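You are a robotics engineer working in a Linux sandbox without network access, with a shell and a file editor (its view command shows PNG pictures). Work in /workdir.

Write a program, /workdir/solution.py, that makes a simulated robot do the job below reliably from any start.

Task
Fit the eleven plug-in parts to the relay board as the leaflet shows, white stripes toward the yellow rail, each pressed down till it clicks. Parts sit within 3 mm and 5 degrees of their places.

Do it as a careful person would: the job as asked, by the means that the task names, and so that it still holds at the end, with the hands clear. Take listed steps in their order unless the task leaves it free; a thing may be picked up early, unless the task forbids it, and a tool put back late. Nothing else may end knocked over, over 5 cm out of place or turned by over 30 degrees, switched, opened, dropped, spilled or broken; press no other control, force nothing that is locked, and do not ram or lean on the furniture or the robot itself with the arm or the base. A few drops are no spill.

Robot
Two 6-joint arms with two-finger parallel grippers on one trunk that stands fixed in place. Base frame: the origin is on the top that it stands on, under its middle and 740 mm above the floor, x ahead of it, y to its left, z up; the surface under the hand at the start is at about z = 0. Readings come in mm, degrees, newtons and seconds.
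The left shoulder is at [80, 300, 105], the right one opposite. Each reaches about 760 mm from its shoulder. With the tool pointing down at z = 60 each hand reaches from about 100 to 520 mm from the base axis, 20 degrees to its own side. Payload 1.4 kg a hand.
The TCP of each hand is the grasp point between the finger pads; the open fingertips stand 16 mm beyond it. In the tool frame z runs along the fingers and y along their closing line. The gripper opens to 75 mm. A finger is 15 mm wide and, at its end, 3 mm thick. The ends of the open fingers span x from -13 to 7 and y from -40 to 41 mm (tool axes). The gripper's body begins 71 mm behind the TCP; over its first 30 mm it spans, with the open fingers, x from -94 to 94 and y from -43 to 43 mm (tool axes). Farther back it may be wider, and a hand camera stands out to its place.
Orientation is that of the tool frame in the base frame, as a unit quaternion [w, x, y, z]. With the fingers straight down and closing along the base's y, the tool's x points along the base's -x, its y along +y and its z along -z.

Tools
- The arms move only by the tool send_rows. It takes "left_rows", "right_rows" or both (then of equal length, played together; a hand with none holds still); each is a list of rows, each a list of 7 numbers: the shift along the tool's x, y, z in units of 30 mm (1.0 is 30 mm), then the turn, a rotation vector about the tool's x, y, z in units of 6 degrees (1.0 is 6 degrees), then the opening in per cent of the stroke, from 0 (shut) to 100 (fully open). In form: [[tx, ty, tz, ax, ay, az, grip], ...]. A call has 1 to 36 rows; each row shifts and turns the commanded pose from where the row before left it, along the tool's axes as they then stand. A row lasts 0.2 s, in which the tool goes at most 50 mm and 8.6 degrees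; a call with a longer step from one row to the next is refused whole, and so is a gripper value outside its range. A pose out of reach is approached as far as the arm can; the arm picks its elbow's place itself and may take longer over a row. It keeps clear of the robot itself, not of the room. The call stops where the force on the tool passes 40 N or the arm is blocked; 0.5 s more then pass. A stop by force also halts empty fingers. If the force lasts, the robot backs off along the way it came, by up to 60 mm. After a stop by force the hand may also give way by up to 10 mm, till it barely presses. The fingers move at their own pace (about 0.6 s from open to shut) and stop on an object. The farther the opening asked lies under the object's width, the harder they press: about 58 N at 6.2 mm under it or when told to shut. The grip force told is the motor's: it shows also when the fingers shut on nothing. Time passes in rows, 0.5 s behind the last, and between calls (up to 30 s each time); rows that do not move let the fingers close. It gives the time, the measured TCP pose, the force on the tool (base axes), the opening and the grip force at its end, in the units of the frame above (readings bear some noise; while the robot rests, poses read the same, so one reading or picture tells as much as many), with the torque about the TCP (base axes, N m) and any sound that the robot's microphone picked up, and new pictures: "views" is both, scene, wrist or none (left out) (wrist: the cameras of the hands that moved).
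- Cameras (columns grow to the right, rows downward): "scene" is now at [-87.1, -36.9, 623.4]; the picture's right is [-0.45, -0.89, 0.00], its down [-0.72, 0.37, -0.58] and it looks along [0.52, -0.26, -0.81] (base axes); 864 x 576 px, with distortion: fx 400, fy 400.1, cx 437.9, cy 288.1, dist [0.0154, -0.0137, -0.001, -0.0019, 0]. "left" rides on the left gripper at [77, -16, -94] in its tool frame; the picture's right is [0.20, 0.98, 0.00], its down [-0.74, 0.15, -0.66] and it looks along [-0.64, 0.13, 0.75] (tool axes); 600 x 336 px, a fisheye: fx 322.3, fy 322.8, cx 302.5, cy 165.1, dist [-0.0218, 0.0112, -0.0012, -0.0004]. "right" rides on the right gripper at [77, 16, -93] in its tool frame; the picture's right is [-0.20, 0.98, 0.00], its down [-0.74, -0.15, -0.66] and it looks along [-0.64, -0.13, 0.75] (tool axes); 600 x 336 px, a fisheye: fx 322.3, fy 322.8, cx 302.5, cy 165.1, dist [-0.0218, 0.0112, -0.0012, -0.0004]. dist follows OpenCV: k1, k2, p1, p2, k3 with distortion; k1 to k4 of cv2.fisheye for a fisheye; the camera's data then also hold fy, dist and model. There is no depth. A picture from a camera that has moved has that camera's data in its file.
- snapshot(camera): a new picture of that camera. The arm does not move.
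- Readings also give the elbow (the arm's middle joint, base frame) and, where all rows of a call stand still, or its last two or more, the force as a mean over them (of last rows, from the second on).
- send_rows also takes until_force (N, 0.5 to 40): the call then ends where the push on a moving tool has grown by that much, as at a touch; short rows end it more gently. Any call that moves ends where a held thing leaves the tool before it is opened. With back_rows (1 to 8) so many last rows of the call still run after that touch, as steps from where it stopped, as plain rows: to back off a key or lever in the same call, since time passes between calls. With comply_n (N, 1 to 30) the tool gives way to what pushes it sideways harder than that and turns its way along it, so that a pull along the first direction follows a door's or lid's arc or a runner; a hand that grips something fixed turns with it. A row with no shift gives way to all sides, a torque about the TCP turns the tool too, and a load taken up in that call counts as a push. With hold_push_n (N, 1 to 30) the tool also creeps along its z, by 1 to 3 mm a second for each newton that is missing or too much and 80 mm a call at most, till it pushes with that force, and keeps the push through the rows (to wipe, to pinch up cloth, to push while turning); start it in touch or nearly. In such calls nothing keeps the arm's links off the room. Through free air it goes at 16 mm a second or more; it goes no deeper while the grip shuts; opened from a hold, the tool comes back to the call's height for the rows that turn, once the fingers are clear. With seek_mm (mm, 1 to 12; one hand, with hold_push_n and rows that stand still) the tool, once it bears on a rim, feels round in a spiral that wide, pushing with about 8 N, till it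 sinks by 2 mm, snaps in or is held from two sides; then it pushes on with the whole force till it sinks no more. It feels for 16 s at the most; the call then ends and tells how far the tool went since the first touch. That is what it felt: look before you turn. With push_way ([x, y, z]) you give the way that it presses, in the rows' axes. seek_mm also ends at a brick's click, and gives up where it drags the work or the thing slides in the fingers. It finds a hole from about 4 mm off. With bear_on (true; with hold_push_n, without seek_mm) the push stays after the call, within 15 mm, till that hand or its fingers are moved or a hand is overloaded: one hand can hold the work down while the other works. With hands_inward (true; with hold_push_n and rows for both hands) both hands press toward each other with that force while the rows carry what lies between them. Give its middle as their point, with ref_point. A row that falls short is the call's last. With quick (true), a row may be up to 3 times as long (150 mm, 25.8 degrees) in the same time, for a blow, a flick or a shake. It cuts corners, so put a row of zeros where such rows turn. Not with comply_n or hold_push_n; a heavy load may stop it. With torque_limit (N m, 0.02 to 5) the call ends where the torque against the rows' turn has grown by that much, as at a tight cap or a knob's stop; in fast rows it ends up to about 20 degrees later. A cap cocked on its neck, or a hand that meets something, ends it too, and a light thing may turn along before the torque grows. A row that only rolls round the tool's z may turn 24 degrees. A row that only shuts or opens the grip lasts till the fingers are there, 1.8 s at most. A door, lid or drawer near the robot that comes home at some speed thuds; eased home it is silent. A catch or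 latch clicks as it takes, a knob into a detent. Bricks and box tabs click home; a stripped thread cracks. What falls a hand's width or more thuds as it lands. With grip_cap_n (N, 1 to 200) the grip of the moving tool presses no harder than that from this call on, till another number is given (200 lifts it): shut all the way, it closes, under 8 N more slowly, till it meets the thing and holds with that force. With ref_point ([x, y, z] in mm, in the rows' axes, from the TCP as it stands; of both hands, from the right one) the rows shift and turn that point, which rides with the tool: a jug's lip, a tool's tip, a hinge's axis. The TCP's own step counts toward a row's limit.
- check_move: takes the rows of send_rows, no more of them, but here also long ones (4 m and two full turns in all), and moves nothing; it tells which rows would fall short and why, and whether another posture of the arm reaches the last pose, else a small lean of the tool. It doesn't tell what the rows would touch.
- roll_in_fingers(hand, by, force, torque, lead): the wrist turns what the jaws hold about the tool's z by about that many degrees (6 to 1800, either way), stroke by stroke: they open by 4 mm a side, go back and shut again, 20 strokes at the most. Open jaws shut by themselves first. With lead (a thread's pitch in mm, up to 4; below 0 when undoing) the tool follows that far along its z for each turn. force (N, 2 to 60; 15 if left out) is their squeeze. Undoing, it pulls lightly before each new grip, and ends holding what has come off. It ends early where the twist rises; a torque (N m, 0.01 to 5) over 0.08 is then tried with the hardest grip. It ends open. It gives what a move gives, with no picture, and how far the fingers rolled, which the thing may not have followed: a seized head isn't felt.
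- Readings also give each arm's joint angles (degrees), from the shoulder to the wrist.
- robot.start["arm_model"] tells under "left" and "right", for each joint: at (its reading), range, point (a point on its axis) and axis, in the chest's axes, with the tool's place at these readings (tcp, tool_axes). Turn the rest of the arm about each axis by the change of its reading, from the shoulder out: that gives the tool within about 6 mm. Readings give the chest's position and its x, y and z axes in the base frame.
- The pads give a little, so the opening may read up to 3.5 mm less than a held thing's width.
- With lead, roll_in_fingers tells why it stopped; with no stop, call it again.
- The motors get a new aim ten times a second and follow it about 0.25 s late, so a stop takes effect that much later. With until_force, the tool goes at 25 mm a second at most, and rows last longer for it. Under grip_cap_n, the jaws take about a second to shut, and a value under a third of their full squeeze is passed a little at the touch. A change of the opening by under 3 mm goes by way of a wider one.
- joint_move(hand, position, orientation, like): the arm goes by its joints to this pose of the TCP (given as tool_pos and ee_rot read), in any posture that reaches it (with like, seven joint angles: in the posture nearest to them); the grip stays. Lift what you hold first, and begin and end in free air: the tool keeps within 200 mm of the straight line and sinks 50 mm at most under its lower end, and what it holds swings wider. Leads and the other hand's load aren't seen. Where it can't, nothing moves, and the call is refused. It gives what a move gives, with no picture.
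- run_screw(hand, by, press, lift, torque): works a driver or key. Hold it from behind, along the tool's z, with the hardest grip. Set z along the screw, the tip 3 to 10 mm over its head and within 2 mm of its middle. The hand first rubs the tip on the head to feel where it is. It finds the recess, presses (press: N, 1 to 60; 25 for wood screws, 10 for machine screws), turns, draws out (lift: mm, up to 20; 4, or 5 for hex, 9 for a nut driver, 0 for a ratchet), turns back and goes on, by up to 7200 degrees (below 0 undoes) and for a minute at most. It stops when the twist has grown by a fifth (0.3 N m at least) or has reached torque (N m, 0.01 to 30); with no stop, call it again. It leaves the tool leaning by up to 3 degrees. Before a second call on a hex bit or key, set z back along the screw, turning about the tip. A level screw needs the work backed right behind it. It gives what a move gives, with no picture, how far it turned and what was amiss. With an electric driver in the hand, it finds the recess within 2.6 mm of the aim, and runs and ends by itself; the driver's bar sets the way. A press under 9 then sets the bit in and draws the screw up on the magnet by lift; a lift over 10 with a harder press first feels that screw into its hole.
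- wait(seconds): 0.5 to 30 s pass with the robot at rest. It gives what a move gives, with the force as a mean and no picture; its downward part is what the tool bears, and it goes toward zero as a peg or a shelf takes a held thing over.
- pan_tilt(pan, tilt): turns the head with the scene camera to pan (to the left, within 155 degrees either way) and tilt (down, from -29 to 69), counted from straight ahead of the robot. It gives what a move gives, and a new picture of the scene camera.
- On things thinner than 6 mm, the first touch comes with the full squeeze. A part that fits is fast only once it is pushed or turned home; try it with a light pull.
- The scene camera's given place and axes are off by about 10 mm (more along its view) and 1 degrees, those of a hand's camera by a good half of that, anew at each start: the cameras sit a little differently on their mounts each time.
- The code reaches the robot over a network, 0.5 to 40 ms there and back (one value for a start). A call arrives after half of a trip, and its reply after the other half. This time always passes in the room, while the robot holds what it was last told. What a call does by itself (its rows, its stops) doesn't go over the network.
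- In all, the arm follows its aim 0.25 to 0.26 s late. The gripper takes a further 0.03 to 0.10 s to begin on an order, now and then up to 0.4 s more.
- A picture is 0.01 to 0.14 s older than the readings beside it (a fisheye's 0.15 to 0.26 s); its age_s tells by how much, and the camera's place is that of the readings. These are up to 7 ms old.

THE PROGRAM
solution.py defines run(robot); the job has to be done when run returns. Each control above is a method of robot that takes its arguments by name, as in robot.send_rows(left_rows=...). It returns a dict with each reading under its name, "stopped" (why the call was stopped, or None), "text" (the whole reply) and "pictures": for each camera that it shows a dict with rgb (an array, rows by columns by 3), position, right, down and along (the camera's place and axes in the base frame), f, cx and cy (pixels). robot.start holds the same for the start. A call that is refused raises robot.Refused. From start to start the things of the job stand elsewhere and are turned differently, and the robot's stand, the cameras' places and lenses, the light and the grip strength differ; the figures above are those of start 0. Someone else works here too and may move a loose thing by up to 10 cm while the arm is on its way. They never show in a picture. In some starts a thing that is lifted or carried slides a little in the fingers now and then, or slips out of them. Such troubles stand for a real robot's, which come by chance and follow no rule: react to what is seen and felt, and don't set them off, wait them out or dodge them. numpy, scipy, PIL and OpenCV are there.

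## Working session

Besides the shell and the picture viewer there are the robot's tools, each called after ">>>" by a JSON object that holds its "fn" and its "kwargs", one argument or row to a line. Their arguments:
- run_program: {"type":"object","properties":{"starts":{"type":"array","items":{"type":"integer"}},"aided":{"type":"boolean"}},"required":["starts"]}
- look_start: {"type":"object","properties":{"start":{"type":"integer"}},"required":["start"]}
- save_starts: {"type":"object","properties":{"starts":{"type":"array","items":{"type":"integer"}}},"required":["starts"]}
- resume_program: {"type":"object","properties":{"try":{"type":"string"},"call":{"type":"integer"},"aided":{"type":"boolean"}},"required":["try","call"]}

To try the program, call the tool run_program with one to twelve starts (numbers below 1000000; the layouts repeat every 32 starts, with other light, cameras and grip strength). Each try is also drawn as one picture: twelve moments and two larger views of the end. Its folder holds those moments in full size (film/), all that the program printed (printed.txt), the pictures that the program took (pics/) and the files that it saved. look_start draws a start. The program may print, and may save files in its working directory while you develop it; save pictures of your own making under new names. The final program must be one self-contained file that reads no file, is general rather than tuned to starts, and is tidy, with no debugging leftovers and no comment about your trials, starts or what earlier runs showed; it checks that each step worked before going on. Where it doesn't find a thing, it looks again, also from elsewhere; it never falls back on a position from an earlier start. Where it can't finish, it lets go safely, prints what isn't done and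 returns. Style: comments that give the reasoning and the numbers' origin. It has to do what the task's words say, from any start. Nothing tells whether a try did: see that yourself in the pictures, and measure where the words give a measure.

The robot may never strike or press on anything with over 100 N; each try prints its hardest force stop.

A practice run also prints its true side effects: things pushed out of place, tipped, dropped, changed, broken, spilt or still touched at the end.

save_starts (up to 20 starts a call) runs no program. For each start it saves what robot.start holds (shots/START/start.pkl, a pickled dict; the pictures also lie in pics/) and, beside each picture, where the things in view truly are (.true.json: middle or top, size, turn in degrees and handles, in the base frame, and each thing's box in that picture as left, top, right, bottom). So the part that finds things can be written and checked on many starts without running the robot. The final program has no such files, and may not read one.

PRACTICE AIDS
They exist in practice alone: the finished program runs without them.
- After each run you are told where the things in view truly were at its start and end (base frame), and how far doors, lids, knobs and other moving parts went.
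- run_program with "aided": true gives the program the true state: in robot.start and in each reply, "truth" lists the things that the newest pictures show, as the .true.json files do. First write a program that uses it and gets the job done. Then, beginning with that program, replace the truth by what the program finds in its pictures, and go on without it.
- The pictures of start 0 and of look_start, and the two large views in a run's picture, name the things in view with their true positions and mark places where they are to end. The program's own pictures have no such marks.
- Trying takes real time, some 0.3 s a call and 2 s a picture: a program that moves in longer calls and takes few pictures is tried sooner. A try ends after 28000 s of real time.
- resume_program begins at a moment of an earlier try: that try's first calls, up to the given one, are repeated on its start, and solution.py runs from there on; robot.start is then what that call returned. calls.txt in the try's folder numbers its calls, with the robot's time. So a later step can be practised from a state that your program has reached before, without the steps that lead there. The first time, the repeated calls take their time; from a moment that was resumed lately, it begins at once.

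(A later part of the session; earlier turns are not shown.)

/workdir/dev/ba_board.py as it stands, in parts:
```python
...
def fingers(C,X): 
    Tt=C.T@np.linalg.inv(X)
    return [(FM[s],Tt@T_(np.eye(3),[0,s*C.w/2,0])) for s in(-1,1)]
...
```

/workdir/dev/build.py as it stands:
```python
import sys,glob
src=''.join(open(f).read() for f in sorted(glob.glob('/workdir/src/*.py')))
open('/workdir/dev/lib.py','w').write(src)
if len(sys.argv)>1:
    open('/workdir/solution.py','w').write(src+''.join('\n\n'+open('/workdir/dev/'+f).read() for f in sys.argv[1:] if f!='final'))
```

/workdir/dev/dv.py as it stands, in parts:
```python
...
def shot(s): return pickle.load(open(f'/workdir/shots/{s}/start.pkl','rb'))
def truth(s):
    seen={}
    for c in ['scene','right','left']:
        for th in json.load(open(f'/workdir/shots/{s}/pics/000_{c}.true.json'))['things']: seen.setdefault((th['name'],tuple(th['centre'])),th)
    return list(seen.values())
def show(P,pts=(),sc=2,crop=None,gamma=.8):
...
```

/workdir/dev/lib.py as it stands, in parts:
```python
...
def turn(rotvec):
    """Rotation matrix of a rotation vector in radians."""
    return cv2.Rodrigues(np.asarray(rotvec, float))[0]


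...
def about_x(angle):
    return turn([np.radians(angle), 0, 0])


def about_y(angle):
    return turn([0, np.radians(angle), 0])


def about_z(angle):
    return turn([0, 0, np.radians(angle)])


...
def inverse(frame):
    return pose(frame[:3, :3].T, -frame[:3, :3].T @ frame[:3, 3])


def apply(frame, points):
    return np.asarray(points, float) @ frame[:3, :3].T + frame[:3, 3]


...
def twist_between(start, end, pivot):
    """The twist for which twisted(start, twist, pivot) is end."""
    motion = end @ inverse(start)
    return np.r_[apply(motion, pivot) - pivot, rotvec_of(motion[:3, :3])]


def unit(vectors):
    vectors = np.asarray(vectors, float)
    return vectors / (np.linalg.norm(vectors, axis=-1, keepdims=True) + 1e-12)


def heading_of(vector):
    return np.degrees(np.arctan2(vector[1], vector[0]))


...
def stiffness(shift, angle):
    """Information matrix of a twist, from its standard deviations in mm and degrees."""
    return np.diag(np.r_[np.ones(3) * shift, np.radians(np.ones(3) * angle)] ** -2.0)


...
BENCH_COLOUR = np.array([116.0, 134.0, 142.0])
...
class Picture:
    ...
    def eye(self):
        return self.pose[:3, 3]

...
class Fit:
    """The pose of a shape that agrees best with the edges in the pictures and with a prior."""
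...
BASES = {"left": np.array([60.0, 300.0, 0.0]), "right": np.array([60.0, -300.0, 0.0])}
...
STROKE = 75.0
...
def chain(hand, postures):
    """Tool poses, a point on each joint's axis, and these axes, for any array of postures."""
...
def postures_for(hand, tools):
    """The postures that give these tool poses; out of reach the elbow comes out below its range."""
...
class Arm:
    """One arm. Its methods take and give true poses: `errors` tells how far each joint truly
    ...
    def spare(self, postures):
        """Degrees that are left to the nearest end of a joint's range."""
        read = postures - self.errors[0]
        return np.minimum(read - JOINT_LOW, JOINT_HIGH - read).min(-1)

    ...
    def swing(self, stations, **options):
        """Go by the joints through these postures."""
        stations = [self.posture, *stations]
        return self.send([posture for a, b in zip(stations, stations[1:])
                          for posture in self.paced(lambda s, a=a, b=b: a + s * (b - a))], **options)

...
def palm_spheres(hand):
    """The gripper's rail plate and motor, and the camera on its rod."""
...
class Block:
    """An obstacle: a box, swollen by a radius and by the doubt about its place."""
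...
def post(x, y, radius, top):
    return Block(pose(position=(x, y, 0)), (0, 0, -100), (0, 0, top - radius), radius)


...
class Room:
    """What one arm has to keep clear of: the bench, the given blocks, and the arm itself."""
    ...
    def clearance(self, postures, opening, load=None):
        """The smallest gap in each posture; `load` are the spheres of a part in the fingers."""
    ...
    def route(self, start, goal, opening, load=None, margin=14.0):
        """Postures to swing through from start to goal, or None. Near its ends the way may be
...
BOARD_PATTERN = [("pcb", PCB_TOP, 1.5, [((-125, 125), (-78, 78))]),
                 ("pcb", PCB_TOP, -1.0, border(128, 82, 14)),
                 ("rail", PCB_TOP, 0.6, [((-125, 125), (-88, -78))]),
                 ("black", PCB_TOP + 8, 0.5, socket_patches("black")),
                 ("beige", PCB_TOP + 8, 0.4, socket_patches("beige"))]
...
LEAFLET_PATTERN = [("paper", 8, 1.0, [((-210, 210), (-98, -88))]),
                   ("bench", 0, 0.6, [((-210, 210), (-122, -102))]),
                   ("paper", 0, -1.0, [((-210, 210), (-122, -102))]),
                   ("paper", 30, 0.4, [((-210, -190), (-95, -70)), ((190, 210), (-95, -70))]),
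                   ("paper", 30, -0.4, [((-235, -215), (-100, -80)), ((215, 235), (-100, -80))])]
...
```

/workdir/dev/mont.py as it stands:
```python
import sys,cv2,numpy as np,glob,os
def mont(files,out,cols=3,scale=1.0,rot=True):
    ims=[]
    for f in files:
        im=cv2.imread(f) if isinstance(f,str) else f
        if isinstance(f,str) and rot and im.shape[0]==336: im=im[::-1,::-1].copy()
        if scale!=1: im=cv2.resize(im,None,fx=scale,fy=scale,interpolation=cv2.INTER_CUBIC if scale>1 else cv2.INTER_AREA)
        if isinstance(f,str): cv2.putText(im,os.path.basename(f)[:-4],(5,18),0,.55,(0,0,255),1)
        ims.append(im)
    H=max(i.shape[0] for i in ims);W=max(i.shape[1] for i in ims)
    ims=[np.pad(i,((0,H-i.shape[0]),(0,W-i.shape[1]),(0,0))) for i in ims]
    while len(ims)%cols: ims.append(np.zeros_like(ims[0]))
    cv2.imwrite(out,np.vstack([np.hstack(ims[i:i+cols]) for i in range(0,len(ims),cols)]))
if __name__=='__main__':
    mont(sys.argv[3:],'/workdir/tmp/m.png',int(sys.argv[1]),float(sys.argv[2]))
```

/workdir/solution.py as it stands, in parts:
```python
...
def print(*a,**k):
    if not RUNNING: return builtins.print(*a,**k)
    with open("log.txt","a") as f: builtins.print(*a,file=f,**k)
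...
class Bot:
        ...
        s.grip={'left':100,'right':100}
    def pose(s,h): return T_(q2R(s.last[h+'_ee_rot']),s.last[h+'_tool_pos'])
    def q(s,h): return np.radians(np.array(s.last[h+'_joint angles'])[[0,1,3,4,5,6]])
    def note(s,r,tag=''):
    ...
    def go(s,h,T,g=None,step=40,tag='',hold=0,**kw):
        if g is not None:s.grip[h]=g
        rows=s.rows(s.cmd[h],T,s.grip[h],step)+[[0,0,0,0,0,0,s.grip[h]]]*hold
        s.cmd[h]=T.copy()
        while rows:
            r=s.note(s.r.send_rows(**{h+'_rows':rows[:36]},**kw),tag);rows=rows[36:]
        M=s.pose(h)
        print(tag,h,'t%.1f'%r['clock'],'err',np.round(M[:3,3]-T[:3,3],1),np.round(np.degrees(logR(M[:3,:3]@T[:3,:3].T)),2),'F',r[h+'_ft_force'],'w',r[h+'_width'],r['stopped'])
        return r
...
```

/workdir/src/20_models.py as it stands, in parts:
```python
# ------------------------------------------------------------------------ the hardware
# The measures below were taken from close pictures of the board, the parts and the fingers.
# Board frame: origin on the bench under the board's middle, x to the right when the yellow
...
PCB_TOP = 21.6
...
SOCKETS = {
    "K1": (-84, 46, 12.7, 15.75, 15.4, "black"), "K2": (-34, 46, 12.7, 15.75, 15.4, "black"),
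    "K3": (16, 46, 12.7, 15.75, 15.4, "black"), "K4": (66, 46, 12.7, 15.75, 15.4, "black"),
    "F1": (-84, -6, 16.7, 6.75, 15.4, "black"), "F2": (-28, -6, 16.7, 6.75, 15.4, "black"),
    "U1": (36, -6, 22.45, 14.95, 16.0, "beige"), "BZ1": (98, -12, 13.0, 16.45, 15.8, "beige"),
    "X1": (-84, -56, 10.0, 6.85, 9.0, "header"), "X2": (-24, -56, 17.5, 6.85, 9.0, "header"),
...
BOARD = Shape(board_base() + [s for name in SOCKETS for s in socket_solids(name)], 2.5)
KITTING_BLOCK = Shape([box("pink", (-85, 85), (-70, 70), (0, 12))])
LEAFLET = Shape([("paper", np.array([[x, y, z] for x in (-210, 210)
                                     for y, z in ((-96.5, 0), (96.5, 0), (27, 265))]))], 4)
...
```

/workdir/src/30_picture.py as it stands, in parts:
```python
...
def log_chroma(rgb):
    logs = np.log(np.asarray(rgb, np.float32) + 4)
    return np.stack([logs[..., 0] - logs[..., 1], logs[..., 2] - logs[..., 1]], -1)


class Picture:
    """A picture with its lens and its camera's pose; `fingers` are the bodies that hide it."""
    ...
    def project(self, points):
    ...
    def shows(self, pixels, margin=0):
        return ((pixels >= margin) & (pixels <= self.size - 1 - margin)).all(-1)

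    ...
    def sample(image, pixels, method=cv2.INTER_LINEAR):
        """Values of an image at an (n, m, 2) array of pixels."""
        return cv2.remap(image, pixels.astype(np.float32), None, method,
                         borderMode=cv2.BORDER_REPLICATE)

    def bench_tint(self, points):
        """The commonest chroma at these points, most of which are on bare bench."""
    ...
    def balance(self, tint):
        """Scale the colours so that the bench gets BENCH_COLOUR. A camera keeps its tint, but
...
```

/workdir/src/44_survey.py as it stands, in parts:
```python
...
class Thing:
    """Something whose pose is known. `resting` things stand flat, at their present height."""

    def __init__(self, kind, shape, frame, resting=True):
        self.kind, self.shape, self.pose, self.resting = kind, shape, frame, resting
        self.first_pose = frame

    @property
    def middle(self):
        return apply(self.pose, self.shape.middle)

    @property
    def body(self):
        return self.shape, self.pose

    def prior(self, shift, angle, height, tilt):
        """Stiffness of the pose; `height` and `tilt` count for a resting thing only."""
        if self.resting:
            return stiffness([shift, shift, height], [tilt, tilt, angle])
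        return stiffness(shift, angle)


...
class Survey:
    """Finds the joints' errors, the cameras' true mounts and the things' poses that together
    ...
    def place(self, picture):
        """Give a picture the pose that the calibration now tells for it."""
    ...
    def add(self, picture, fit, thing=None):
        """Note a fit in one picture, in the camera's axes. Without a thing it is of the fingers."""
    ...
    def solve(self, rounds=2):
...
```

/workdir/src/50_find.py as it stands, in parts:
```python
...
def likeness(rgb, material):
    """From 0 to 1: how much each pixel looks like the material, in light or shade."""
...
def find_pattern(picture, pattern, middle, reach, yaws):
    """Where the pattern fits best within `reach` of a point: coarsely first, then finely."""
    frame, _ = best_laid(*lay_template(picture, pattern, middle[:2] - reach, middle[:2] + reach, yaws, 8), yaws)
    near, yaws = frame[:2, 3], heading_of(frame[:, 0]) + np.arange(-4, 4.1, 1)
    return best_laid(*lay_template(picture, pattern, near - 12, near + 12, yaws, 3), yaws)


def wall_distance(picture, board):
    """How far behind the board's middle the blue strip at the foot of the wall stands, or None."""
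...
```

```bash
cd /workdir; export OMP_NUM_THREADS=1; cat > src/60_cell.py <<'E'

# --------------------------------------------------------------------- the work place

class Setback(Exception):
    """A step did not work out; the caller may try another way."""


def attitude(pitch, tilt, spin):
    """Tool axes at heading 0: fingers pitched outward, tilted sideways, and spun about themselves."""
    return about_y(-pitch) @ about_x(tilt) @ np.diag([-1.0, 1, -1]) @ about_z(spin)


ATTITUDES = np.array([attitude(*angles) for angles in itertools.product(
    range(-30, 76, 15), range(-45, 46, 15), range(-110, 111, 22))])
BENCH_GRID = np.stack(np.meshgrid(np.arange(-100, 950, 10.0), np.arange(-1100, 800, 10.0), 0.0,
                                  indexing="ij"), -1)[:, :, 0]


def rod(start, end, radius):
    way = unit(end - start)
    side = unit(np.cross(way, [0.3, 0.9, 0.1]))
    frame = pose(np.array([way, side, np.cross(way, side)]).T, start)
    return Block(frame, (0, 0, 0), (np.linalg.norm(end - start), 0, 0), radius)


def arm_blocks(arm):
    tool, joints, _ = chain(arm.hand, arm.posture)
    return ([post(*arm.base[:2], 48, 165), Block(tool, (-94, -62, -100), (5, 62, 16), 3),
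             rod(joints[5], apply(tool, (-44, 0, -100)), 42),
             rod(apply(tool, (-20, 0, -125)), apply(tool, palm_spheres(arm.hand)[-1, :3]), 22)]
            + [rod(joints[i], joints[i + 1], 48) for i in (1, 2, 3)])


class Cell:
    """The robot together with what it has seen of its work place."""

    # No part stands higher than this (a relay is 38 mm tall); the hands travel above it.
    PART_HEIGHT = 40.0

    def __init__(self, robot):
        self.robot = robot
        self.arms = {hand: Arm(robot, hand) for hand in BASES}
        self.survey = Survey(self.arms)
        self.tints, self.bare = {}, np.zeros(BENCH_GRID.shape[:2], bool)
        self.board = self.leaflet = self.wall = None
        self.kitting, self.parts = [], []

    # ---- pictures

    def develop(self, data, arm=None):
        """A camera's data as a picture with a calibrated pose and balanced colours."""
        picture = Picture(data, arm)
        self.survey.place(picture)
        if self.tints.get(picture.camera) is None:
            # The strip between the arms' bases is bench; the scene camera then shows the rest.
            x, y = BENCH_GRID[..., 0], BENCH_GRID[..., 1]
            bench = self.bare if arm else (x > 85) & (x < 330) & (np.abs(y) < 260)
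            self.tints[picture.camera] = picture.bench_tint(BENCH_GRID[bench])
        tint = self.tints[picture.camera]
        picture.balance(log_chroma(BENCH_COLOUR) if tint is None else tint)
        if not arm:
            pixels = picture.project(BENCH_GRID)
            picture.bare = picture.shows(pixels) & (likeness(picture.sample(picture.rgb, pixels), "bench") > 0.5)
            self.bare |= picture.bare
        return picture

    def snap(self, arm):
        return self.develop(self.robot.snapshot(camera=arm.hand)["pictures"][arm.hand], arm)

    def overlook(self, point):
        """A picture of the scene camera, turned toward a point on the bench."""
        tilt = np.degrees(np.arctan2(620, np.hypot(*point[:2]) + 85))
        reply = self.robot.pan_tilt(pan=float(heading_of(point)), tilt=float(min(tilt, 68)))
        return self.develop(reply["pictures"]["scene"])

    # ---- obstacles

    def fixtures(self):
        """Blocks for the robot's stand, the wall, the leaflet, the board and the kitting blocks."""
        board, leaflet = self.board.pose, self.leaflet.pose
        card = leaflet @ pose(about_x(-25), (0, -96.5, 0))
        blocks = [post(0, 0, 56, 60), post(0, 0, 28, 700),
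                  *(Block(pose(position=base), (-38, -102, 0), (38, 102, 20)) for base in BASES.values()),
                  Block(board, (-1500, self.wall, -100), (1500, self.wall + 500, 1500), 12),
                  Block(card, (-210, 0, 0), (210, 50, 296), self.leaflet.doubt),
                  Block(leaflet, (-210, -96.5, -10), (210, 96.5, 4), self.leaflet.doubt),
                  Block(leaflet, (-100, 0, 0), (100, 96.5, 200), self.leaflet.doubt)]
        blocks += [Block(board, *limits, self.board.doubt) for limits in BOARD_LIMITS]
        return blocks + [Block(t.pose, t.shape.low, t.shape.high, t.doubt) for t in self.kitting]

    def room(self, arm, without=(), travel=False):
        blocks = self.fixtures()
        blocks += [Block(part.pose, part.shape.low, part.shape.high, part.doubt)
                   for part in self.parts if part not in without]
        blocks += [block for other in self.arms.values() if other is not arm for block in arm_blocks(other)]
        if travel:
            blocks.append(Block(np.eye(4), (-2000, -2000, -500), (2000, 2000, self.PART_HEIGHT)))
        return Room(arm, blocks)

    # ---- moving

    def go(self, arm, posture, opening=None, load=None):
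        """Swing to a posture by a free way, and come to rest there."""
        opening = arm.opening if opening is None else opening
        for _ in range(3):
            wide = arm.width if load is not None else max(opening, arm.width)
            way = self.room(arm, travel=True).route(arm.posture, posture, wide, load)
            if way is None:
                raise Setback("no free way")
            if arm.swing(way, opening=opening, rest=1):
                return
            if arm.reply["stopped"]:
                break
        raise Setback(f"the {arm.hand} arm did not arrive: {arm.reply['stopped']}")

    def rest_posture(self, arm):
        """Drawn back and, for the right arm, turned aside, so that the head sees the bench."""
        return np.array([-10, -25, 110, 55, 0, 0.0] if arm.hand == "left" else [-105, -5, 95, 60, 0, 0.0])

    def viewpoints(self, arm, point, distances, above=0.2):
        """Free postures in which the camera sees a point `above` (radians) the picture's middle,
        clear of the open fingers. Gives them with the unit vectors from the point to the camera."""
        mount = self.survey.mount(arm.hand)
        sight = mount[:3, :3] @ [0, -np.sin(above), np.cos(above)]
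        axes = about_z(heading_of(point - arm.base)) @ ATTITUDES
        tools = np.tile(np.eye(4), (len(distances), len(axes), 1, 1))
        tools[..., :3, :3] = axes
        for row, distance in zip(tools, distances):
            row[:, :3, 3] = point - axes @ (mount[:3, 3] + distance * sight)
        tools = tools.reshape(-1, 4, 4)
        postures, toward = postures_for(arm.hand, tools), -tools[:, :3, :3] @ sight
        ranges = np.repeat(distances, len(axes))
        keep = np.flatnonzero((arm.spare(postures) > 6) & (toward[:, 2] > 0.3))
        lines = point + toward[keep, None] * ranges[keep, None, None] * np.linspace(0.1, 0.9, 9)[:, None]
        keep = keep[(LEAFLET.distance(apply(inverse(self.leaflet.pose), lines).reshape(-1, 3))
                     .reshape(-1, 9) > 5).all(1)]
        keep = keep[self.room(arm, travel=True).clearance(postures[keep], STROKE) > 10]
        return postures[keep], toward[keep], ranges[keep]

    # ---- calibration

    def find_fixtures(self, picture):
        """Board, leaflet and wall from a scene picture. False if one of them does not show."""
        # A whole board scores 1.6 to 1.9 and a whole leaflet 1.4 to 1.8.
        if self.board is None:
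            frame, score = find_pattern(picture, BOARD_PATTERN, np.array([350.0, -100]), 400,
                                        np.arange(-180, 180, 7.5))
            if score < 1.0:
                return False
            self.board = Thing("board", BOARD, frame, doubt=15)
        fit = Fit([picture], BOARD, self.board.pose, stiffness(25, 2), (5, 4, 3, 2, 2))
        if fit.share > 0.4:
            self.survey.add(picture, fit, self.board)
            self.survey.solve(3)
        yaws = heading_of(self.board.pose[:, 0]) + np.arange(-30, 31, 5)
        frame, score = find_pattern(picture, LEAFLET_PATTERN, apply(self.board.pose, (0, 270, 0)), 250, yaws)
        if score > 1.0:
            self.leaflet = Thing("leaflet", LEAFLET, frame, doubt=self.board.doubt + 8)
        if self.leaflet is None:
            return False
        # Where the wall's foot is hidden, take it to be right behind the leaflet.
        behind = apply(inverse(self.board.pose) @ self.leaflet.pose, (0, 96.5, 0))[1]
        self.wall = wall_distance(picture, self.board.pose) or self.wall or behind
        return True

    def sight_fingers(self, picture):
        """The fingers' outline tells how the camera sits on its mount."""
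        shape, frame = picture.fingers.pop()
        fit = Fit([picture], shape, frame, stiffness(4, 0.5), (24, 20, 14, 10, 6, 4, 3, 2, 2),
                  pivot=picture.eye, outline_only=True)
        picture.fingers.append((shape, frame))
        if fit.share > 0.4:
            self.survey.add(picture, fit)
            self.survey.solve()
        return fit

    def sight_board(self, picture):
        """Fit the board in a hand's picture and add that to the survey; None if it fails."""
        others = [part.body for part in self.parts]
        prior = stiffness(20, 4)
        fit = Fit([picture], BOARD, self.board.pose, prior, (6, 4, 2, 2), others)
        if fit.share < 0.55:
            yaws = heading_of(self.board.pose[:, 0]) + np.arange(-12, 13, 4)
            frame, _ = find_pattern(picture, BOARD_PATTERN, self.board.pose[:3, 3], 70, yaws)
            again = Fit([picture], BOARD, frame, prior, (16, 12, 9, 6, 4, 3, 2, 2), others)
            fit = max(fit, again, key=lambda f: f.matched)
        if fit.share < 0.45 or fit.matched < 60:
            return None
        self.survey.add(picture, fit, self.board)
        self.survey.solve(3)
        return fit

    def calibrate(self, arm, count):
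        """Look at the board in postures that differ as much as they can."""
        postures, toward, ranges = self.viewpoints(arm, apply(self.board.pose, (0, 0, PCB_TOP)), (230, 300), 0.1)
        merit = 100 * toward[:, 2] - 0.2 * ranges
        used, seen = np.empty((0, 6)), 0
        while seen < count and len(used) < min(count + 4, len(postures)):
            novelty = np.linalg.norm((postures[:, None] - used) * [2, 1, 1, 1, 1, 0.5], axis=2)
            posture = postures[np.argmax(merit + novelty.min(1, initial=200) * (seen > 0)
                                         - 1000 * (novelty < 15).any(1))]
            used = np.vstack([used, posture])
            self.go(arm, posture, STROKE)
            picture = self.snap(arm)
            if len(used) <= 2:
                self.sight_fingers(picture)
            seen += self.sight_board(picture) is not None
        return seen
E
python3 - <<'E'
p='/workdir/src/44_survey.py';s=open(p).read()
s=s.replace('''    """Something whose pose is known. `resting` things stand flat, at their present height."""

    def __init__(self, kind, shape, frame, resting=True):
        self.kind, self.shape, self.pose, self.resting = kind, shape, frame, resting
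        self.first_pose = frame
''','''    """Something whose pose is known to within `doubt` mm. `resting` things stand flat, at their
    present height."""

    def __init__(self, kind, shape, frame, resting=True, doubt=0.0):
        self.kind, self.shape, self.resting, self.doubt = kind, shape, resting, doubt
        self.pose = self.first_pose = frame
''')
open(p,'w').write(s)
p='/workdir/src/20_models.py';s=open(p).read()
s=s.replace("KITTING_BLOCK =",'''# Boxes that hold all of the board: plate, PCB with rails, the two clamps, and the sockets.
BOARD_LIMITS = ([((-147, -90, -10), (147, 90, 4)), ((-125, -88, 0), (125, 88, PCB_TOP + 0.4)),
                 ((-143, -62, 0), (-118, -36, PCB_TOP + 8)), ((118, -62, 0), (143, -36, PCB_TOP + 8))]
                + [((x - wide, y - deep, 0), (x + wide, y + deep, PCB_TOP + rim))
                   for x, y, wide, deep, rim, _ in SOCKETS.values()])
KITTING_BLOCK =''')
open(p,'w').write(s)
E
cat > dev/rec.py <<'E'
# ---- dev harness
import pickle, time, traceback, builtins
np.set_printoptions(precision=2,suppress=True,linewidth=200)
def log(*a):
    with open('log.txt','a') as f: builtins.print(*a,file=f)
class Rec:
    def __init__(s,robot): s.r=robot;s.start=robot.start;s.Refused=robot.Refused;s.calls=[];s.truth=robot.start.get('truth');s.clock=0
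    def __getattr__(s,n):
        f=getattr(s.r,n)
        def g(**k):
            r=f(**k);s.calls.append((n,k,r));s.clock=r.get('clock',s.clock)
            if r.get('truth'):s.truth=r['truth']
            if r.get('stopped') or any('reach' in q for q in r):log('   !',n,len(s.calls),r.get('stopped'),[(q,v) for q,v in r.items() if 'reach' in q])
            return r
        return g
def strip(p):
    return dict(raw=p.raw,camera=p.camera,told=p.told,pose=p.pose,size=p.size,fisheye=p.fisheye,focal=p.focal,centre=p.centre,distortion=p.distortion,
        **{k:getattr(p,k) for k in('read','causes','tool','width','tag','truth') if hasattr(p,k)})
PICS=[]
_develop=Cell.develop
def develop(self,data,arm=None):
    p=_develop(self,data,arm);p.width=arm.width if arm else 0;p.tag=getattr(self,'tag','');p.truth=self.robot.truth;PICS.append(p);return p
Cell.develop=develop
def dump(cell,**extra):
    pickle.dump(dict(pics=[strip(p) for p in PICS],tints=cell.tints,errors={h:a.errors for h,a in cell.arms.items()},mounts=cell.survey.mounts,
        board=cell.board and cell.board.pose,leaflet=cell.leaflet and cell.leaflet.pose,wall=cell.wall,start={k:v for k,v in cell.robot.start.items() if k!='pictures'},
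        calls=[(n,k,{q:v for q,v in r.items() if q!='pictures'}) for n,k,r in cell.robot.calls],**extra),open('rec.pkl','wb'))
_sb=Cell.sight_board
def sight_board(self,p):
    t=time.process_time();before=self.board.pose.copy();cam=p.pose.copy();f=_sb(self,p)
    log('board',p.camera,p.read.round(),'FAIL' if f is None else ('%.2f %d'%(f.share,f.matched),twist_between(before,f.pose,f.pivot)*[1,1,1,57,57,57],'strain %.1f'%self.survey.strains[-1]),'%.1fs'%(time.process_time()-t));return f
Cell.sight_board=sight_board
_sf=Cell.sight_fingers
def sight_fingers(self,p):
    f=_sf(self,p);log('fingers',p.camera,'%.2f %d'%(f.share,f.matched),self.survey.mounts[p.camera]*[1,1,1,57,57,57]);return f
Cell.sight_fingers=sight_fingers
E
cat > dev/exp5.py <<'E'
def run(robot):
    robot=Rec(robot);cell=Cell(robot);touches=[]
    try:
        cell.find_fixtures(cell.develop(robot.start['pictures']['scene']))
        L,R=cell.arms['left'],cell.arms['right']
        for a in (L,R):cell.go(a,cell.rest_posture(a))
        cell.tag='scene';cell.overlook(np.array([400,100.]));tr=list(robot.truth);cell.overlook(np.array([400,-400.]));tr+=robot.truth
        tr=list({(t['name'],tuple(t['centre'])):t for t in tr}.values())
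        cell.kitting=[Thing('k',KITTING_BLOCK,pose(about_z(t['yaw']),[*t['centre'][:2],0]),doubt=10) for t in tr if t['name']=='kitting block']
        cell.tag='board'
        cell.calibrate(R,8);cell.board.doubt=5;cell.go(R,cell.rest_posture(R))
        cell.calibrate(L,4);cell.go(L,cell.rest_posture(L))
        for a in (L,R):log(a.hand,a.errors)
        parts=[t for t in tr if t['name'] not in('kitting block','leaflet')]
        for a in (L,R):
            for t in parts:
                c=np.array(t['centre']);rr=np.linalg.norm(c-R.base);rl=np.linalg.norm(c-L.base)
                if (a is L)!=(rl<rr+50):continue
                P,tow,rg=cell.viewpoints(a,c,(150,190,240),.25);log(t['name'],c,len(P));used=np.empty((0,3))
                cell.tag=('part',t)
                for k in range(4):
                    if not len(P):break
                    i=np.argmax(np.linalg.norm(tow[:,None]-used,axis=2).min(1,initial=2)*2-rg/150-2*np.abs(tow[:,2]-.75))
                    used=np.vstack([used,tow[i]])
                    try:cell.go(a,P[i],STROKE);cell.snap(a)
                    except Setback as e:log('setback',e)
            cell.go(a,cell.rest_posture(a))
    except Exception:
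        log(traceback.format_exc())
    dump(cell,truth=tr)
E
python3 dev/build.py rec.py exp5.py; cat > dev/fake.py <<'E'
# kinematic stand-in robot for smoke tests (pictures are the start's)
from dv import *
class Fake:
    Refused=RuntimeError
    def __init__(s,n):
        s.start=shot(n);s.start['truth']=truth(n);s.a={h:Arm(s,h).read for h in BASES};s.w={h:75 for h in BASES};s.n=0
    def reply(s):
        r=dict(stopped=None,clock=0,truth=s.start['truth'],pictures=s.start['pictures'])
        for h,a in s.a.items():
            m=-1 if h=='left' else 1
            r[h+'_joint angles']=np.insert(a*[m,1,1,1,m,m]+[0,0,0,0,90,0],2,0).tolist();r[h+'_tool_pos']=chain(h,a)[0][:3,3].tolist();r[h+'_width']=s.w[h];r[h+'_ft_force']=[0,0,0]
        return r
    def send_rows(s,**k):
        for h in BASES:
            T=chain(h,s.a[h])[0]
            for r in k.get(h+'_rows',[]):
                assert np.linalg.norm(r[:3])*30<50 and np.linalg.norm(r[3:6])*6<8.6
                T=T@pose(turn(np.radians(r[3:6])*6),np.array(r[:3])*30);s.w[h]=r[6]*.75;s.n+=1
            s.a[h]=postures_for(h,T)
        return s.reply()
    def snapshot(s,**k):return s.reply()
    pan_tilt=snapshot
E
mkdir -p tmp/f; cd tmp/f; rm -f log.txt; cat > ../a.py <<'E'
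import sys;sys.path.insert(0,'/workdir/dev');sys.path.insert(0,'/workdir')
from fake import *
import solution
os.chdir('/workdir/tmp/f');t=time.time();f=Fake(2);solution.run(f);print(time.time()-t,f.n)
E
python3 ../a.py; cut -c1-150 log.txt | tail -32
```

```text
15.35163688659668 1300
board right [  5.  -1. 118.  37. -21.  99.] FAIL 0.5s
board right [  25.   30.   71.   82.   15. -102.] FAIL 0.5s
board right [  27.   10.   99.   58.   17. -100.] FAIL 0.4s
board right [ -2.  21.  90.  66. -33.  44.] FAIL 0.5s
board right [ -9.  34.  80.  78. -46.  29.] FAIL 0.5s
fingers left 0.64 123 [ 2.81  0.33  1.59 -0.28  0.1   0.28]
board left [ -44.   50.   45.   57.   18. -103.] FAIL 0.5s
fingers left 0.65 123 [ 2.85  0.3   1.61 -0.3   0.09  0.29]
board left [-38.  64.  23.  71.  36. -74.] FAIL 0.4s
board left [-65.  53.  45.  60. -36.  95.] FAIL 0.6s
board left [-36.  41.  76.  27.  40. -96.] FAIL 0.4s
board left [ -43.   32.   87.   18.   21. -104.] FAIL 0.4s
board left [ -52.   47.   50.   53.   -0. -110.] FAIL 0.5s
board left [-58.  43.  59.  49. -18. 104.] FAIL 0.4s
board left [ -46.   53.   24.   74.   18. -105.] FAIL 0.4s
left [[0. 0. 0. 0. 0. 0.]
 [0. 0. 0. 0. 0. 0.]
 [0. 0. 0. 0. 0. 0.]]
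right [[0. 0. 0. 0. 0. 0.]
 [0. 0. 0. 0. 0. 0.]
 [0. 0. 0. 0. 0. 0.]]
red fuse [413. -12.   5.] 107
plug-in buzzer [250. 139.  16.] 239
four-way terminal block [450. -41.  13.] 124
blue relay [ 303. -233.   19.] 257
orange relay [ 330. -101.   23.] 316
orange relay [ 76. -79.  19.] 176
blue relay [ 584. -141.   19.] 148
yellow fuse [ 367. -391.    5.] 228
processor module [ 404. -418.   13.] 253
three-way terminal block [ 569. -351.   14.] 190
six-way terminal block [ 766. -350.   13.] 28
```

>>> {"fn": "run_program", "kwargs": {
  "starts": [1,2,6,18,21,31],
  "aided": true
}}

```text
start 1: the program ran to its end; ended at 303 s after 121 calls; force stops 0; side effects: none; picture: runs/008_start1/film.png
truly, at the start (base frame, mm): blue relay middle [306.0, -33.0, 15.0], turned -90.0 degrees; orange relay middle [557.0, 38.0, 19.0], turned -87.0 degrees; orange relay middle [379.0, 269.0, 19.0], turned -165.0 degrees; blue relay middle [438.0, -532.0, 19.0], turned 160.0 degrees; red fuse middle [201.0, 16.0, 5.0], turned -38.0 degrees; processor module middle [322.0, -368.0, 16.0], turned -99.0 degrees; plug-in buzzer middle [490.0, 46.0, 16.0], turned 131.0 degrees; three-way terminal block middle [459.0, -358.0, 13.0], turned 155.0 degrees; six-way terminal block middle [257.0, -568.0, 13.0], turned -31.0 degrees; four-way terminal block middle [500.0, 209.0, 13.0], turned -119.0 degrees; leaflet middle [591.0, -227.0, 133.0], turned -88.0 degrees; kitting block middle [325.0, -470.0, 6.0], turned -90.0 degrees; kitting block middle [325.0, 70.0, 6.0], turned -90.0 degrees
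truly, at the end (base frame, mm): blue relay middle [306.0, -33.0, 15.0], turned -90.0 degrees; orange relay middle [557.0, 38.0, 19.0], turned -87.0 degrees; orange relay middle [379.0, 269.0, 19.0], turned -165.0 degrees; blue relay middle [438.0, -532.0, 19.0], turned 160.0 degrees; red fuse middle [157.0, 74.0, 5.0], turned -38.0 degrees; yellow fuse middle [177.0, -399.0, 5.0], turned 48.0 degrees; processor module middle [322.0, -368.0, 16.0], turned -99.0 degrees; plug-in buzzer middle [490.0, 46.0, 16.0], turned 131.0 degrees; three-way terminal block middle [459.0, -358.0, 13.0], turned 155.0 degrees; four-way terminal block middle [500.0, 209.0, 13.0], turned -119.0 degrees; kitting block middle [325.0, 70.0, 6.0], turned -90.0 degrees; kitting block middle [325.0, -470.0, 6.0], turned -90.0 degrees

start 2: the program ran to its end; ended at 305 s after 123 calls; force stops 0; side effects: none; picture: runs/008_start2/film.png
truly, at the start (base frame, mm): blue relay middle [303.0, -233.0, 19.0], turned 157.0 degrees; orange relay middle [330.0, -101.0, 23.0], turned 51.0 degrees; orange relay middle [76.0, -79.0, 19.0], turned 22.0 degrees; blue relay middle [584.0, -141.0, 19.0], turned 21.0 degrees; red fuse middle [413.0, -12.0, 5.0], turned 131.0 degrees; yellow fuse middle [367.0, -391.0, 5.0], turned -170.0 degrees; processor module middle [404.0, -418.0, 13.0], turned 48.0 degrees; plug-in buzzer middle [250.0, 139.0, 16.0], turned -47.0 degrees; three-way terminal block middle [569.0, -351.0, 14.0], turned -19.0 degrees; six-way terminal block middle [766.0, -350.0, 13.0], turned 19.0 degrees; four-way terminal block middle [450.0, -41.0, 13.0], turned -146.0 degrees; kitting block middle [612.0, -457.0, 6.0], turned -25.0 degrees; leaflet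 middle [599.0, 69.0, 133.0], turned -43.0 degrees; kitting block middle [251.0, -4.0, 6.0], turned -45.0 degrees
truly, at the end (base frame, mm): blue relay middle [303.0, -233.0, 19.0], turned 157.0 degrees; orange relay middle [330.0, -101.0, 23.0], turned 51.0 degrees; orange relay middle [76.0, -79.0, 19.0], turned 22.0 degrees; blue relay middle [584.0, -141.0, 19.0], turned 21.0 degrees; red fuse middle [413.0, -12.0, 5.0], turned 131.0 degrees; yellow fuse middle [367.0, -391.0, 5.0], turned -170.0 degrees; processor module middle [404.0, -418.0, 13.0], turned 48.0 degrees; plug-in buzzer middle [250.0, 139.0, 16.0], turned -47.0 degrees; three-way terminal block middle [569.0, -351.0, 14.0], turned -19.0 degrees; six-way terminal block middle [766.0, -350.0, 13.0], turned 19.0 degrees; four-way terminal block middle [450.0, -41.0, 13.0], turned -146.0 degrees; kitting block middle [251.0, -4.0, 6.0], turned -45.0 degrees; leaflet middle [585.0, 52.0, 133.0], turned -38.0 degrees

start 6: the program ran to its end; ended at 289 s after 120 calls; force stops 0; side effects: none; picture: runs/008_start6/film.png
truly, at the start (base frame, mm): blue relay middle [121.0, -56.0, 19.0], turned 19.0 degrees; orange relay middle [270.0, 166.0, 19.0], turned -163.0 degrees; orange relay middle [242.0, -151.0, 19.0], turned -3.0 degrees; blue relay middle [464.0, -384.0, 11.0], turned -137.0 degrees; red fuse middle [264.0, -15.0, 8.0], turned 166.0 degrees; yellow fuse middle [509.0, -184.0, 9.0], turned -29.0 degrees; processor module middle [447.0, -449.0, 13.0], turned 31.0 degrees; plug-in buzzer middle [351.0, 114.0, 14.0], turned -17.0 degrees; three-way terminal block middle [463.0, -232.0, 17.0], turned 105.0 degrees; six-way terminal block middle [379.0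, -300.0, 13.0], turned -21.0 degrees; four-way terminal block middle [349.0, 242.0, 13.0], turned 102.0 degrees; kitting block middle [562.0, -315.0, 6.0], turned -45.0 degrees; leaflet middle [609.0, -41.0, 133.0], turned -50.0 degrees; kitting block middle [173.0, 69.0, 6.0], turned -44.0 degrees
truly, at the end (base frame, mm): blue relay middle [121.0, -56.0, 19.0], turned 19.0 degrees; orange relay middle [270.0, 166.0, 19.0], turned -163.0 degrees; orange relay middle [242.0, -151.0, 19.0], turned -3.0 degrees; blue relay middle [464.0, -384.0, 11.0], turned -137.0 degrees; red fuse middle [264.0, -15.0, 8.0], turned 166.0 degrees; yellow fuse middle [509.0, -184.0, 9.0], turned -29.0 degrees; processor module middle [447.0, -449.0, 13.0], turned 31.0 degrees; plug-in buzzer middle [351.0, 114.0, 14.0], turned -17.0 degrees; three-way terminal block middle [463.0, -232.0, 17.0], turned 105.0 degrees; six-way terminal block middle [379.0, -300.0, 13.0], turned -21.0 degrees; four-way terminal block middle [349.0, 242.0, 13.0], turned 102.0 degrees; kitting block middle [173.0, 69.0, 6.0], turned -44.0 degrees; leaflet middle [609.0, -41.0, 133.0], turned -50.0 degrees

start 18: the program ran to its end; ended at 298 s after 124 calls; force stops 0; side effects: none; picture: runs/008_start18/film.png
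truly, at the start (base frame, mm): blue relay middle [319.0, -268.0, 19.0], turned -178.0 degrees; orange relay middle [356.0, 6.0, 19.0], turned 81.0 degrees; orange relay middle [299.0, -132.0, 23.0], turned -15.0 degrees; blue relay middle [452.0, -433.0, 19.0], turned 151.0 degrees; red fuse middle [205.0, 137.0, 5.0], turned -151.0 degrees; yellow fuse middle [641.0, -206.0, 5.0], turned 170.0 degrees; processor module middle [805.0, -292.0, 13.0], turned 87.0 degrees; plug-in buzzer middle [138.0, 44.0, 16.0], turned -160.0 degrees; three-way terminal block middle [579.0, -496.0, 13.0], turned -151.0 degrees; six-way terminal block middle [783.0, -418.0, 13.0], turned -6.0 degrees; four-way terminal block middle [189.0, -122.0, 8.0], turned 152.0 degrees; kitting block middle [633.0, -385.0, 6.0], turned -45.0 degrees; kitting block middle [223.0, -12.0, 6.0], turned -43.0 degrees; leaflet middle [666.0, 15.0, 133.0], turned -39.0 degrees
truly, at the end (base frame, mm): blue relay middle [319.0, -268.0, 19.0], turned -178.0 degrees; orange relay middle [356.0, 6.0, 19.0], turned 81.0 degrees; orange relay middle [299.0, -132.0, 23.0], turned -15.0 degrees; blue relay middle [452.0, -433.0, 19.0], turned 151.0 degrees; red fuse middle [205.0, 137.0, 5.0], turned -151.0 degrees; yellow fuse middle [641.0, -206.0, 5.0], turned 170.0 degrees; processor module middle [805.0, -292.0, 13.0], turned 87.0 degrees; plug-in buzzer middle [138.0, 44.0, 16.0], turned -160.0 degrees; three-way terminal block middle [579.0, -496.0, 13.0], turned -151.0 degrees; six-way terminal block middle [783.0, -418.0, 13.0], turned -6.0 degrees; four-way terminal block middle [189.0, -122.0, 8.0], turned 152.0 degrees; kitting block middle [223.0, -12.0, 6.0], turned -43.0 degrees; leaflet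 middle [666.0, 15.0, 133.0], turned -39.0 degrees

start 21: the program ran to its end; ended at 294 s after 119 calls; force stops 0; side effects: none; picture: runs/008_start21/film.png
truly, at the start (base frame, mm): blue relay middle [96.0, 69.0, 19.0], turned 105.0 degrees; orange relay middle [297.0, 203.0, 19.0], turned 127.0 degrees; orange relay middle [420.0, -14.0, 19.0], turned -173.0 degrees; blue relay middle [399.0, -325.0, 19.0], turned -124.0 degrees; red fuse middle [312.0, -88.0, 7.0], turned 101.0 degrees; yellow fuse middle [815.0, -344.0, 5.0], turned -99.0 degrees; processor module middle [644.0, -249.0, 13.0], turned -153.0 degrees; plug-in buzzer middle [431.0, 91.0, 16.0], turned -169.0 degrees; three-way terminal block middle [448.0, -435.0, 13.0], turned -16.0 degrees; six-way terminal block middle [575.0, -295.0, 8.0], turned 101.0 degrees; four-way terminal block middle [252.0, -322.0, 13.0], turned -114.0 degrees; kitting block middle [633.0, -385.0, 6.0], turned -45.0 degrees; kitting block middle [251.0, -4.0, 6.0], turned -45.0 degrees; leaflet middle [695.0, -79.0, 133.0], turned -41.0 degrees
truly, at the end (base frame, mm): orange relay middle [297.0, 203.0, 19.0], turned 127.0 degrees; orange relay middle [420.0, -14.0, 19.0], turned -173.0 degrees; blue relay middle [399.0, -325.0, 19.0], turned -124.0 degrees; red fuse middle [312.0, -88.0, 7.0], turned 101.0 degrees; yellow fuse middle [815.0, -344.0, 5.0], turned -99.0 degrees; processor module middle [644.0, -249.0, 13.0], turned -153.0 degrees; plug-in buzzer middle [431.0, 91.0, 16.0], turned -169.0 degrees; three-way terminal block middle [448.0, -435.0, 13.0], turned -16.0 degrees; six-way terminal block middle [575.0, -295.0, 8.0], turned 101.0 degrees; four-way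 terminal block middle [252.0, -322.0, 13.0], turned -114.0 degrees; kitting block middle [251.0, -4.0, 6.0], turned -45.0 degrees

start 31: the program ran to its end; ended at 309 s after 125 calls; force stops 0; side effects: none; picture: runs/008_start31/film.png
truly, at the start (base frame, mm): blue relay middle [218.0, -12.0, 19.0], turned 139.0 degrees; orange relay middle [160.0, -282.0, 19.0], turned 123.0 degrees; orange relay middle [267.0, -42.0, 19.0], turned 129.0 degrees; blue relay middle [497.0, -377.0, 19.0], turned -34.0 degrees; red fuse middle [195.0, -173.0, 5.0], turned -176.0 degrees; yellow fuse middle [544.0, -333.0, 12.0], turned -101.0 degrees; processor module middle [729.0, -391.0, 13.0], turned -165.0 degrees; plug-in buzzer middle [59.0, 82.0, 16.0], turned -41.0 degrees; three-way terminal block middle [439.0, -511.0, 13.0], turned -99.0 degrees; six-way terminal block middle [624.0, -371.0, 8.0], turned 87.0 degrees; four-way terminal block middle [356.0, -57.0, 13.0], turned -8.0 degrees; kitting block middle [562.0, -456.0, 6.0], turned -45.0 degrees; leaflet middle [620.0, -100.0, 133.0], turned -54.0 degrees; kitting block middle [128.0, -83.0, 6.0], turned -46.0 degrees
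truly, at the end (base frame, mm): blue relay middle [218.0, -12.0, 19.0], turned 139.0 degrees; orange relay middle [160.0, -282.0, 19.0], turned 123.0 degrees; orange relay middle [267.0, -42.0, 19.0], turned 129.0 degrees; blue relay middle [497.0, -377.0, 19.0], turned -34.0 degrees; red fuse middle [195.0, -173.0, 5.0], turned -176.0 degrees; yellow fuse middle [544.0, -333.0, 12.0], turned -101.0 degrees; processor module middle [729.0, -391.0, 13.0], turned -165.0 degrees; plug-in buzzer middle [59.0, 82.0, 16.0], turned -41.0 degrees; three-way terminal block middle [439.0, -511.0, 13.0], turned -99.0 degrees; six-way terminal block middle [624.0, -371.0, 8.0], turned 87.0 degrees; four-way terminal block middle [356.0, -57.0, 13.0], turned -8.0 degrees; kitting block middle [128.0, -83.0, 6.0], turned -46.0 degrees
```

```bash
cd /workdir; cut -c1-170 runs/008_start2/log.txt; for s in 1 6 18 21 31; do echo == $s; grep -v '^board.*strain [0-9]\.' runs/008_start$s/log.txt | grep -v 'relay\|fuse\|terminal\|buzzer\|module'| cut -c1-170; done
```

```text
fingers right 0.61 106 [ 1.66 -0.56 10.15 -0.35  0.31 -0.05]
board right [ -2.  22.  88.  66. -32.  88.] ('0.66 538', array([ 0.5 , -3.77, -1.43, -0.95,  2.68,  1.12]), 'strain 0.0') 0.2s
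fingers right 0.69 123 [ 1.41 -0.64 10.25 -0.41  0.41 -0.11]
board right [ 44.  31.  85.  79.  46. -72.] ('0.69 572', array([-1.3 ,  1.68,  1.49,  0.6 , -0.07,  0.25]), 'strain 2.0') 0.1s
board right [ -1. -17. 157. -13. -29.  99.] ('0.73 661', array([-2.17, -0.76,  2.54,  0.03, -0.64, -0.01]), 'strain 1.6') 0.2s
board right [ 33. -17. 146.  12.  26. -98.] ('0.64 543', array([ 0.12, -1.63, -1.62,  0.05,  0.07, -0.52]), 'strain 4.9') 0.2s
board right [  7.  29.  72.  84. -13. -99.] ('0.71 624', array([ 0.85, -1.42,  1.06,  0.22, -0.1 , -0.16]), 'strain 4.3') 0.2s
board right [ 18.  -4. 119.  37.   1. 110.] ('0.67 580', array([ 1.35,  0.56,  1.42,  0.08, -0.18, -0.02]), 'strain 0.5') 0.1s
board right [  27.   10.  100.   60.   18. -100.] ('0.76 653', array([ 1.23,  0.48,  0.16, -0.16, -0.12,  0.41]), 'strain 12.1') 0.2s
board right [20. 28. 71. 82.  2. 23.] ('0.73 670', array([ 0.48, -0.11,  0.24,  0.14,  0.05, -0.08]), 'strain 1.1') 0.1s
fingers left 0.49 92 [ 2.74  0.48  1.58 -0.24  0.15  0.31]
board left [ -44.   56.   32.   63.   18. -104.] ('0.69 618', array([-8.47, 11.4 , -8.74,  3.03,  3.16,  2.22]), 'strain 0.2') 0.4s
fingers left 0.59 111 [ 2.93  0.4   1.7  -0.26  0.07  0.3 ]
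board left [-65.  39.  82.  26. -40.  94.] ('0.63 629', array([-0.08, -1.7 ,  4.74, -0.1 , -0.19,  0.14]), 'strain 0.7') 0.2s
board left [ -52.   26.  111.  -14.   -3. -113.] ('0.67 623', array([ 1.81,  2.16, -2.51,  0.11, -0.15,  0.3 ]), 'strain 1.3') 0.2s
board left [-64.  58.  35.  68. -37.  93.] ('0.61 606', array([ 0.57, -0.78,  4.72, -0.55, -0.02, -0.1 ]), 'strain 14.8') 0.2s
left [[-0.    0.37  0.61 -3.45  2.2   2.66]
 [ 0.    0.   -0.14  0.04 -0.04  0.  ]
 [-0.08  0.02  0.05 -0.05  0.03  0.06]]
right [[-1.36  0.42 -0.61 -1.75 -1.24  0.17]
 [ 0.    0.02  0.    0.33 -0.06  0.  ]
 [-0.16 -0.03 -0.04 -0.03 -0.12 -0.03]]
red fuse [413. -12.   5.] 106
plug-in buzzer [250. 139.  16.] 209
four-way terminal block [450. -41.  13.] 117
blue relay [ 303. -233.   19.] 244
orange relay [ 330. -101.   23.] 307
orange relay [ 76. -79.  19.] 154
blue relay [ 584. -141.   19.] 142
yellow fuse [ 367. -391.    5.] 216
processor module [ 404. -418.   13.] 248
three-way terminal block [ 569. -351.   14.] 191
six-way terminal block [ 766. -350.   13.] 29
== 1
fingers right 0.70 129 [-4.14 -1.75  2.84 -0.57  0.26  0.11]
fingers right 0.72 134 [-4.26 -1.85  2.92 -0.62  0.3   0.07]
fingers left 0.28 51 [0. 0. 0. 0. 0. 0.]
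fingers left 0.53 108 [-2.98  0.61 -6.   -0.33 -0.11 -0.67]
left [[-1.57  0.3  -0.48 -1.65  0.87  0.32]
 [ 0.    0.05 -0.03  0.34  0.19 -0.  ]
 [-0.05  0.   -0.01 -0.04 -0.07 -0.02]]
right [[-1.31  0.09  0.17  0.94  0.77 -2.68]
 [ 0.    0.02  0.12  0.46  0.04  0.  ]
 [-0.17  0.05 -0.05  0.05 -0.02 -0.11]]
== 6
fingers right 0.60 116 [ 1.68 -0.14 -2.52 -0.4  -0.34 -0.12]
fingers right 0.61 120 [ 1.92 -0.25 -2.46 -0.45 -0.41 -0.04]
fingers left 0.50 107 [-4.12  7.08 -0.85 -0.51  0.12 -0.07]
fingers left 0.39 84 [-4.27  7.04 -0.83 -0.52  0.17 -0.08]
left [[ 0.65  0.1   0.84  0.13  1.78 -0.78]
 [ 0.    0.01  0.05  0.02  0.09 -0.  ]
 [-0.02  0.01 -0.12 -0.    0.13 -0.  ]]
right [[-0.77  0.35  0.09  1.01 -0.62  4.56]
 [ 0.    0.02  0.02  0.23  0.22  0.  ]
 [-0.12 -0.   -0.01 -0.   -0.03 -0.06]]
setback no free way
== 18
fingers right 0.68 124 [-2.1  -5.5  -2.23 -0.35  0.46 -0.2 ]
fingers right 0.71 130 [-2.36 -5.63 -2.18 -0.42  0.57 -0.24]
fingers left 0.36 68 [0. 0. 0. 0. 0. 0.]
board left [ -44.   57.   33.   62.   18. -103.] FAIL 0.7s
fingers left 0.35 65 [0. 0. 0. 0. 0. 0.]
left [[ 1.03  0.82  0.24  3.55 -2.42  2.04]
 [ 0.    0.05 -0.09  0.29  0.08 -0.  ]
 [-0.12  0.    0.06  0.   -0.03 -0.05]]
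right [[ 2.46  0.19 -0.34 -1.31  1.12 -0.73]
 [ 0.    0.03  0.02  0.23  0.05  0.  ]
 [-0.1  -0.05 -0.03  0.01 -0.04  0.  ]]
== 21
fingers right 0.61 121 [ 2.28  2.01 -2.06 -0.01  0.18  0.28]
fingers right 0.63 124 [ 2.33  2.01 -2.06 -0.02  0.16  0.27]
fingers left 0.34 69 [0. 0. 0. 0. 0. 0.]
fingers left 0.32 60 [-1.48  1.86 -0.69 -0.02  0.09  0.25]
left [[ 2.07 -0.75  1.63  2.18  2.33  2.26]
 [ 0.   -0.03  0.04  0.06  0.04 -0.  ]
 [-0.23  0.13 -0.08 -0.01 -0.04 -0.01]]
right [[-0.11  0.36 -0.31 -0.37 -2.84  3.66]
 [ 0.    0.    0.05  0.1  -0.14 -0.  ]
 [-0.08 -0.   -0.03 -0.02 -0.02 -0.03]]
setback no free way
setback no free way
== 31
fingers right 0.59 105 [ 5.23  0.01  8.21 -0.14 -0.08 -0.45]
fingers right 0.59 105 [ 4.8  -0.03  8.26 -0.17  0.08 -0.54]
board right [-26. -12. 138.  34. -52.  70.] ('0.65 602', array([-0.86, -0.32, -0.29, -0.35, -0.05,  0.4 ]), 'strain 11.6') 0.1s
fingers left 0.20 40 [0. 0. 0. 0. 0. 0.]
fingers left 0.31 64 [ 2.56  1.3  -0.66  0.03 -0.05 -0.  ]
left [[-0.58  0.11  0.19 -2.17  2.16  2.59]
 [ 0.    0.04 -0.03  0.13  0.13  0.  ]
 [-0.11  0.04  0.05 -0.07  0.04 -0.09]]
right [[-0.03  0.72  0.47  0.13  3.51  0.89]
 [ 0.   -0.04 -0.02  0.27 -0.06  0.  ]
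 [-0.1  -0.01 -0.07  0.07  0.04 -0.04]]
   ! send_rows 50 None [('right hand out of reach, approached as far as the arm can', "row 20 (row 20: the arm would meet the robot's body; short by 4.0 mm and 1.0 degree
   ! send_rows 55 None [('right hand out of reach, approached as far as the arm can', "row 21 (row 21: the arm would meet the robot's body; short by 10.0 mm and 3.0 degre
   ! send_rows 56 None [('right hand out of reach, approached as far as the arm can', "row 1 (row 1: the arm would meet the robot's body; short by 9.0 mm and 2.0 degrees)
   ! send_rows 57 None [('right hand out of reach, approached as far as the arm can', "row 1 (row 1: the arm would meet the robot's body; short by 8.0 mm and 2.0 degrees)
setback the right arm did not arrive: None
   ! send_rows 58 None [('right hand out of reach, approached as far as the arm can', "row 1 (row 1: the arm would meet the robot's body; short by 6.0 mm and 7.0 degrees)
   ! send_rows 59 None [('right hand out of reach, approached as far as the arm can', "row 1 (row 1: the arm would meet the robot's body; short by 6.0 mm and 7.0 degrees)
   ! send_rows 60 None [('right hand out of reach, approached as far as the arm can', "row 1 (row 1: the arm would meet the robot's body; short by 6.0 mm and 7.0 degrees)
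setback the right arm did not arrive: None
```

```bash
cd /workdir; export OMP_NUM_THREADS=1; cat > tmp/a.py <<'E'
import sys;sys.path.insert(0,'/workdir/dev')
from dv import *
for s,name in((1,'red fuse'),(2,'leaflet')):
    D=pickle.load(open(f'runs/008_start{s}/rec.pkl','rb'));last=None
    for i,(n,k,r) in enumerate(D['calls']):
        if 'left_tool_pos' in r:rr=r
        for t in r.get('truth',[]):
            if t['name']==name and t['centre']!=last:last=t['centre'];print(s,i,n,rr['clock'],t['centre'],t['yaw'],rr['left_tool_pos'],rr['right_tool_pos'])
E
python3 tmp/a.py
```

```text
1 0 send_rows 2.5 [201.0, 16.0, 5.0] -38.0 [322.9, 255.6, 212.1] [397.5, -297.2, 122.2]
1 53 send_rows 141.7 [169.0, 59.0, 5.0] -38.0 [214.5, 36.6, 78.7] [-18.4, -621.9, 203.9]
1 55 send_rows 145.6 [157.0, 74.0, 5.0] -38.0 [473.4, 78.7, 85.2] [-18.4, -621.9, 203.9]
2 0 send_rows 2.5 [585.0, 52.0, 133.0] -38.0 [324.6, 254.3, 213.0] [394.7, -296.0, 122.9]
```

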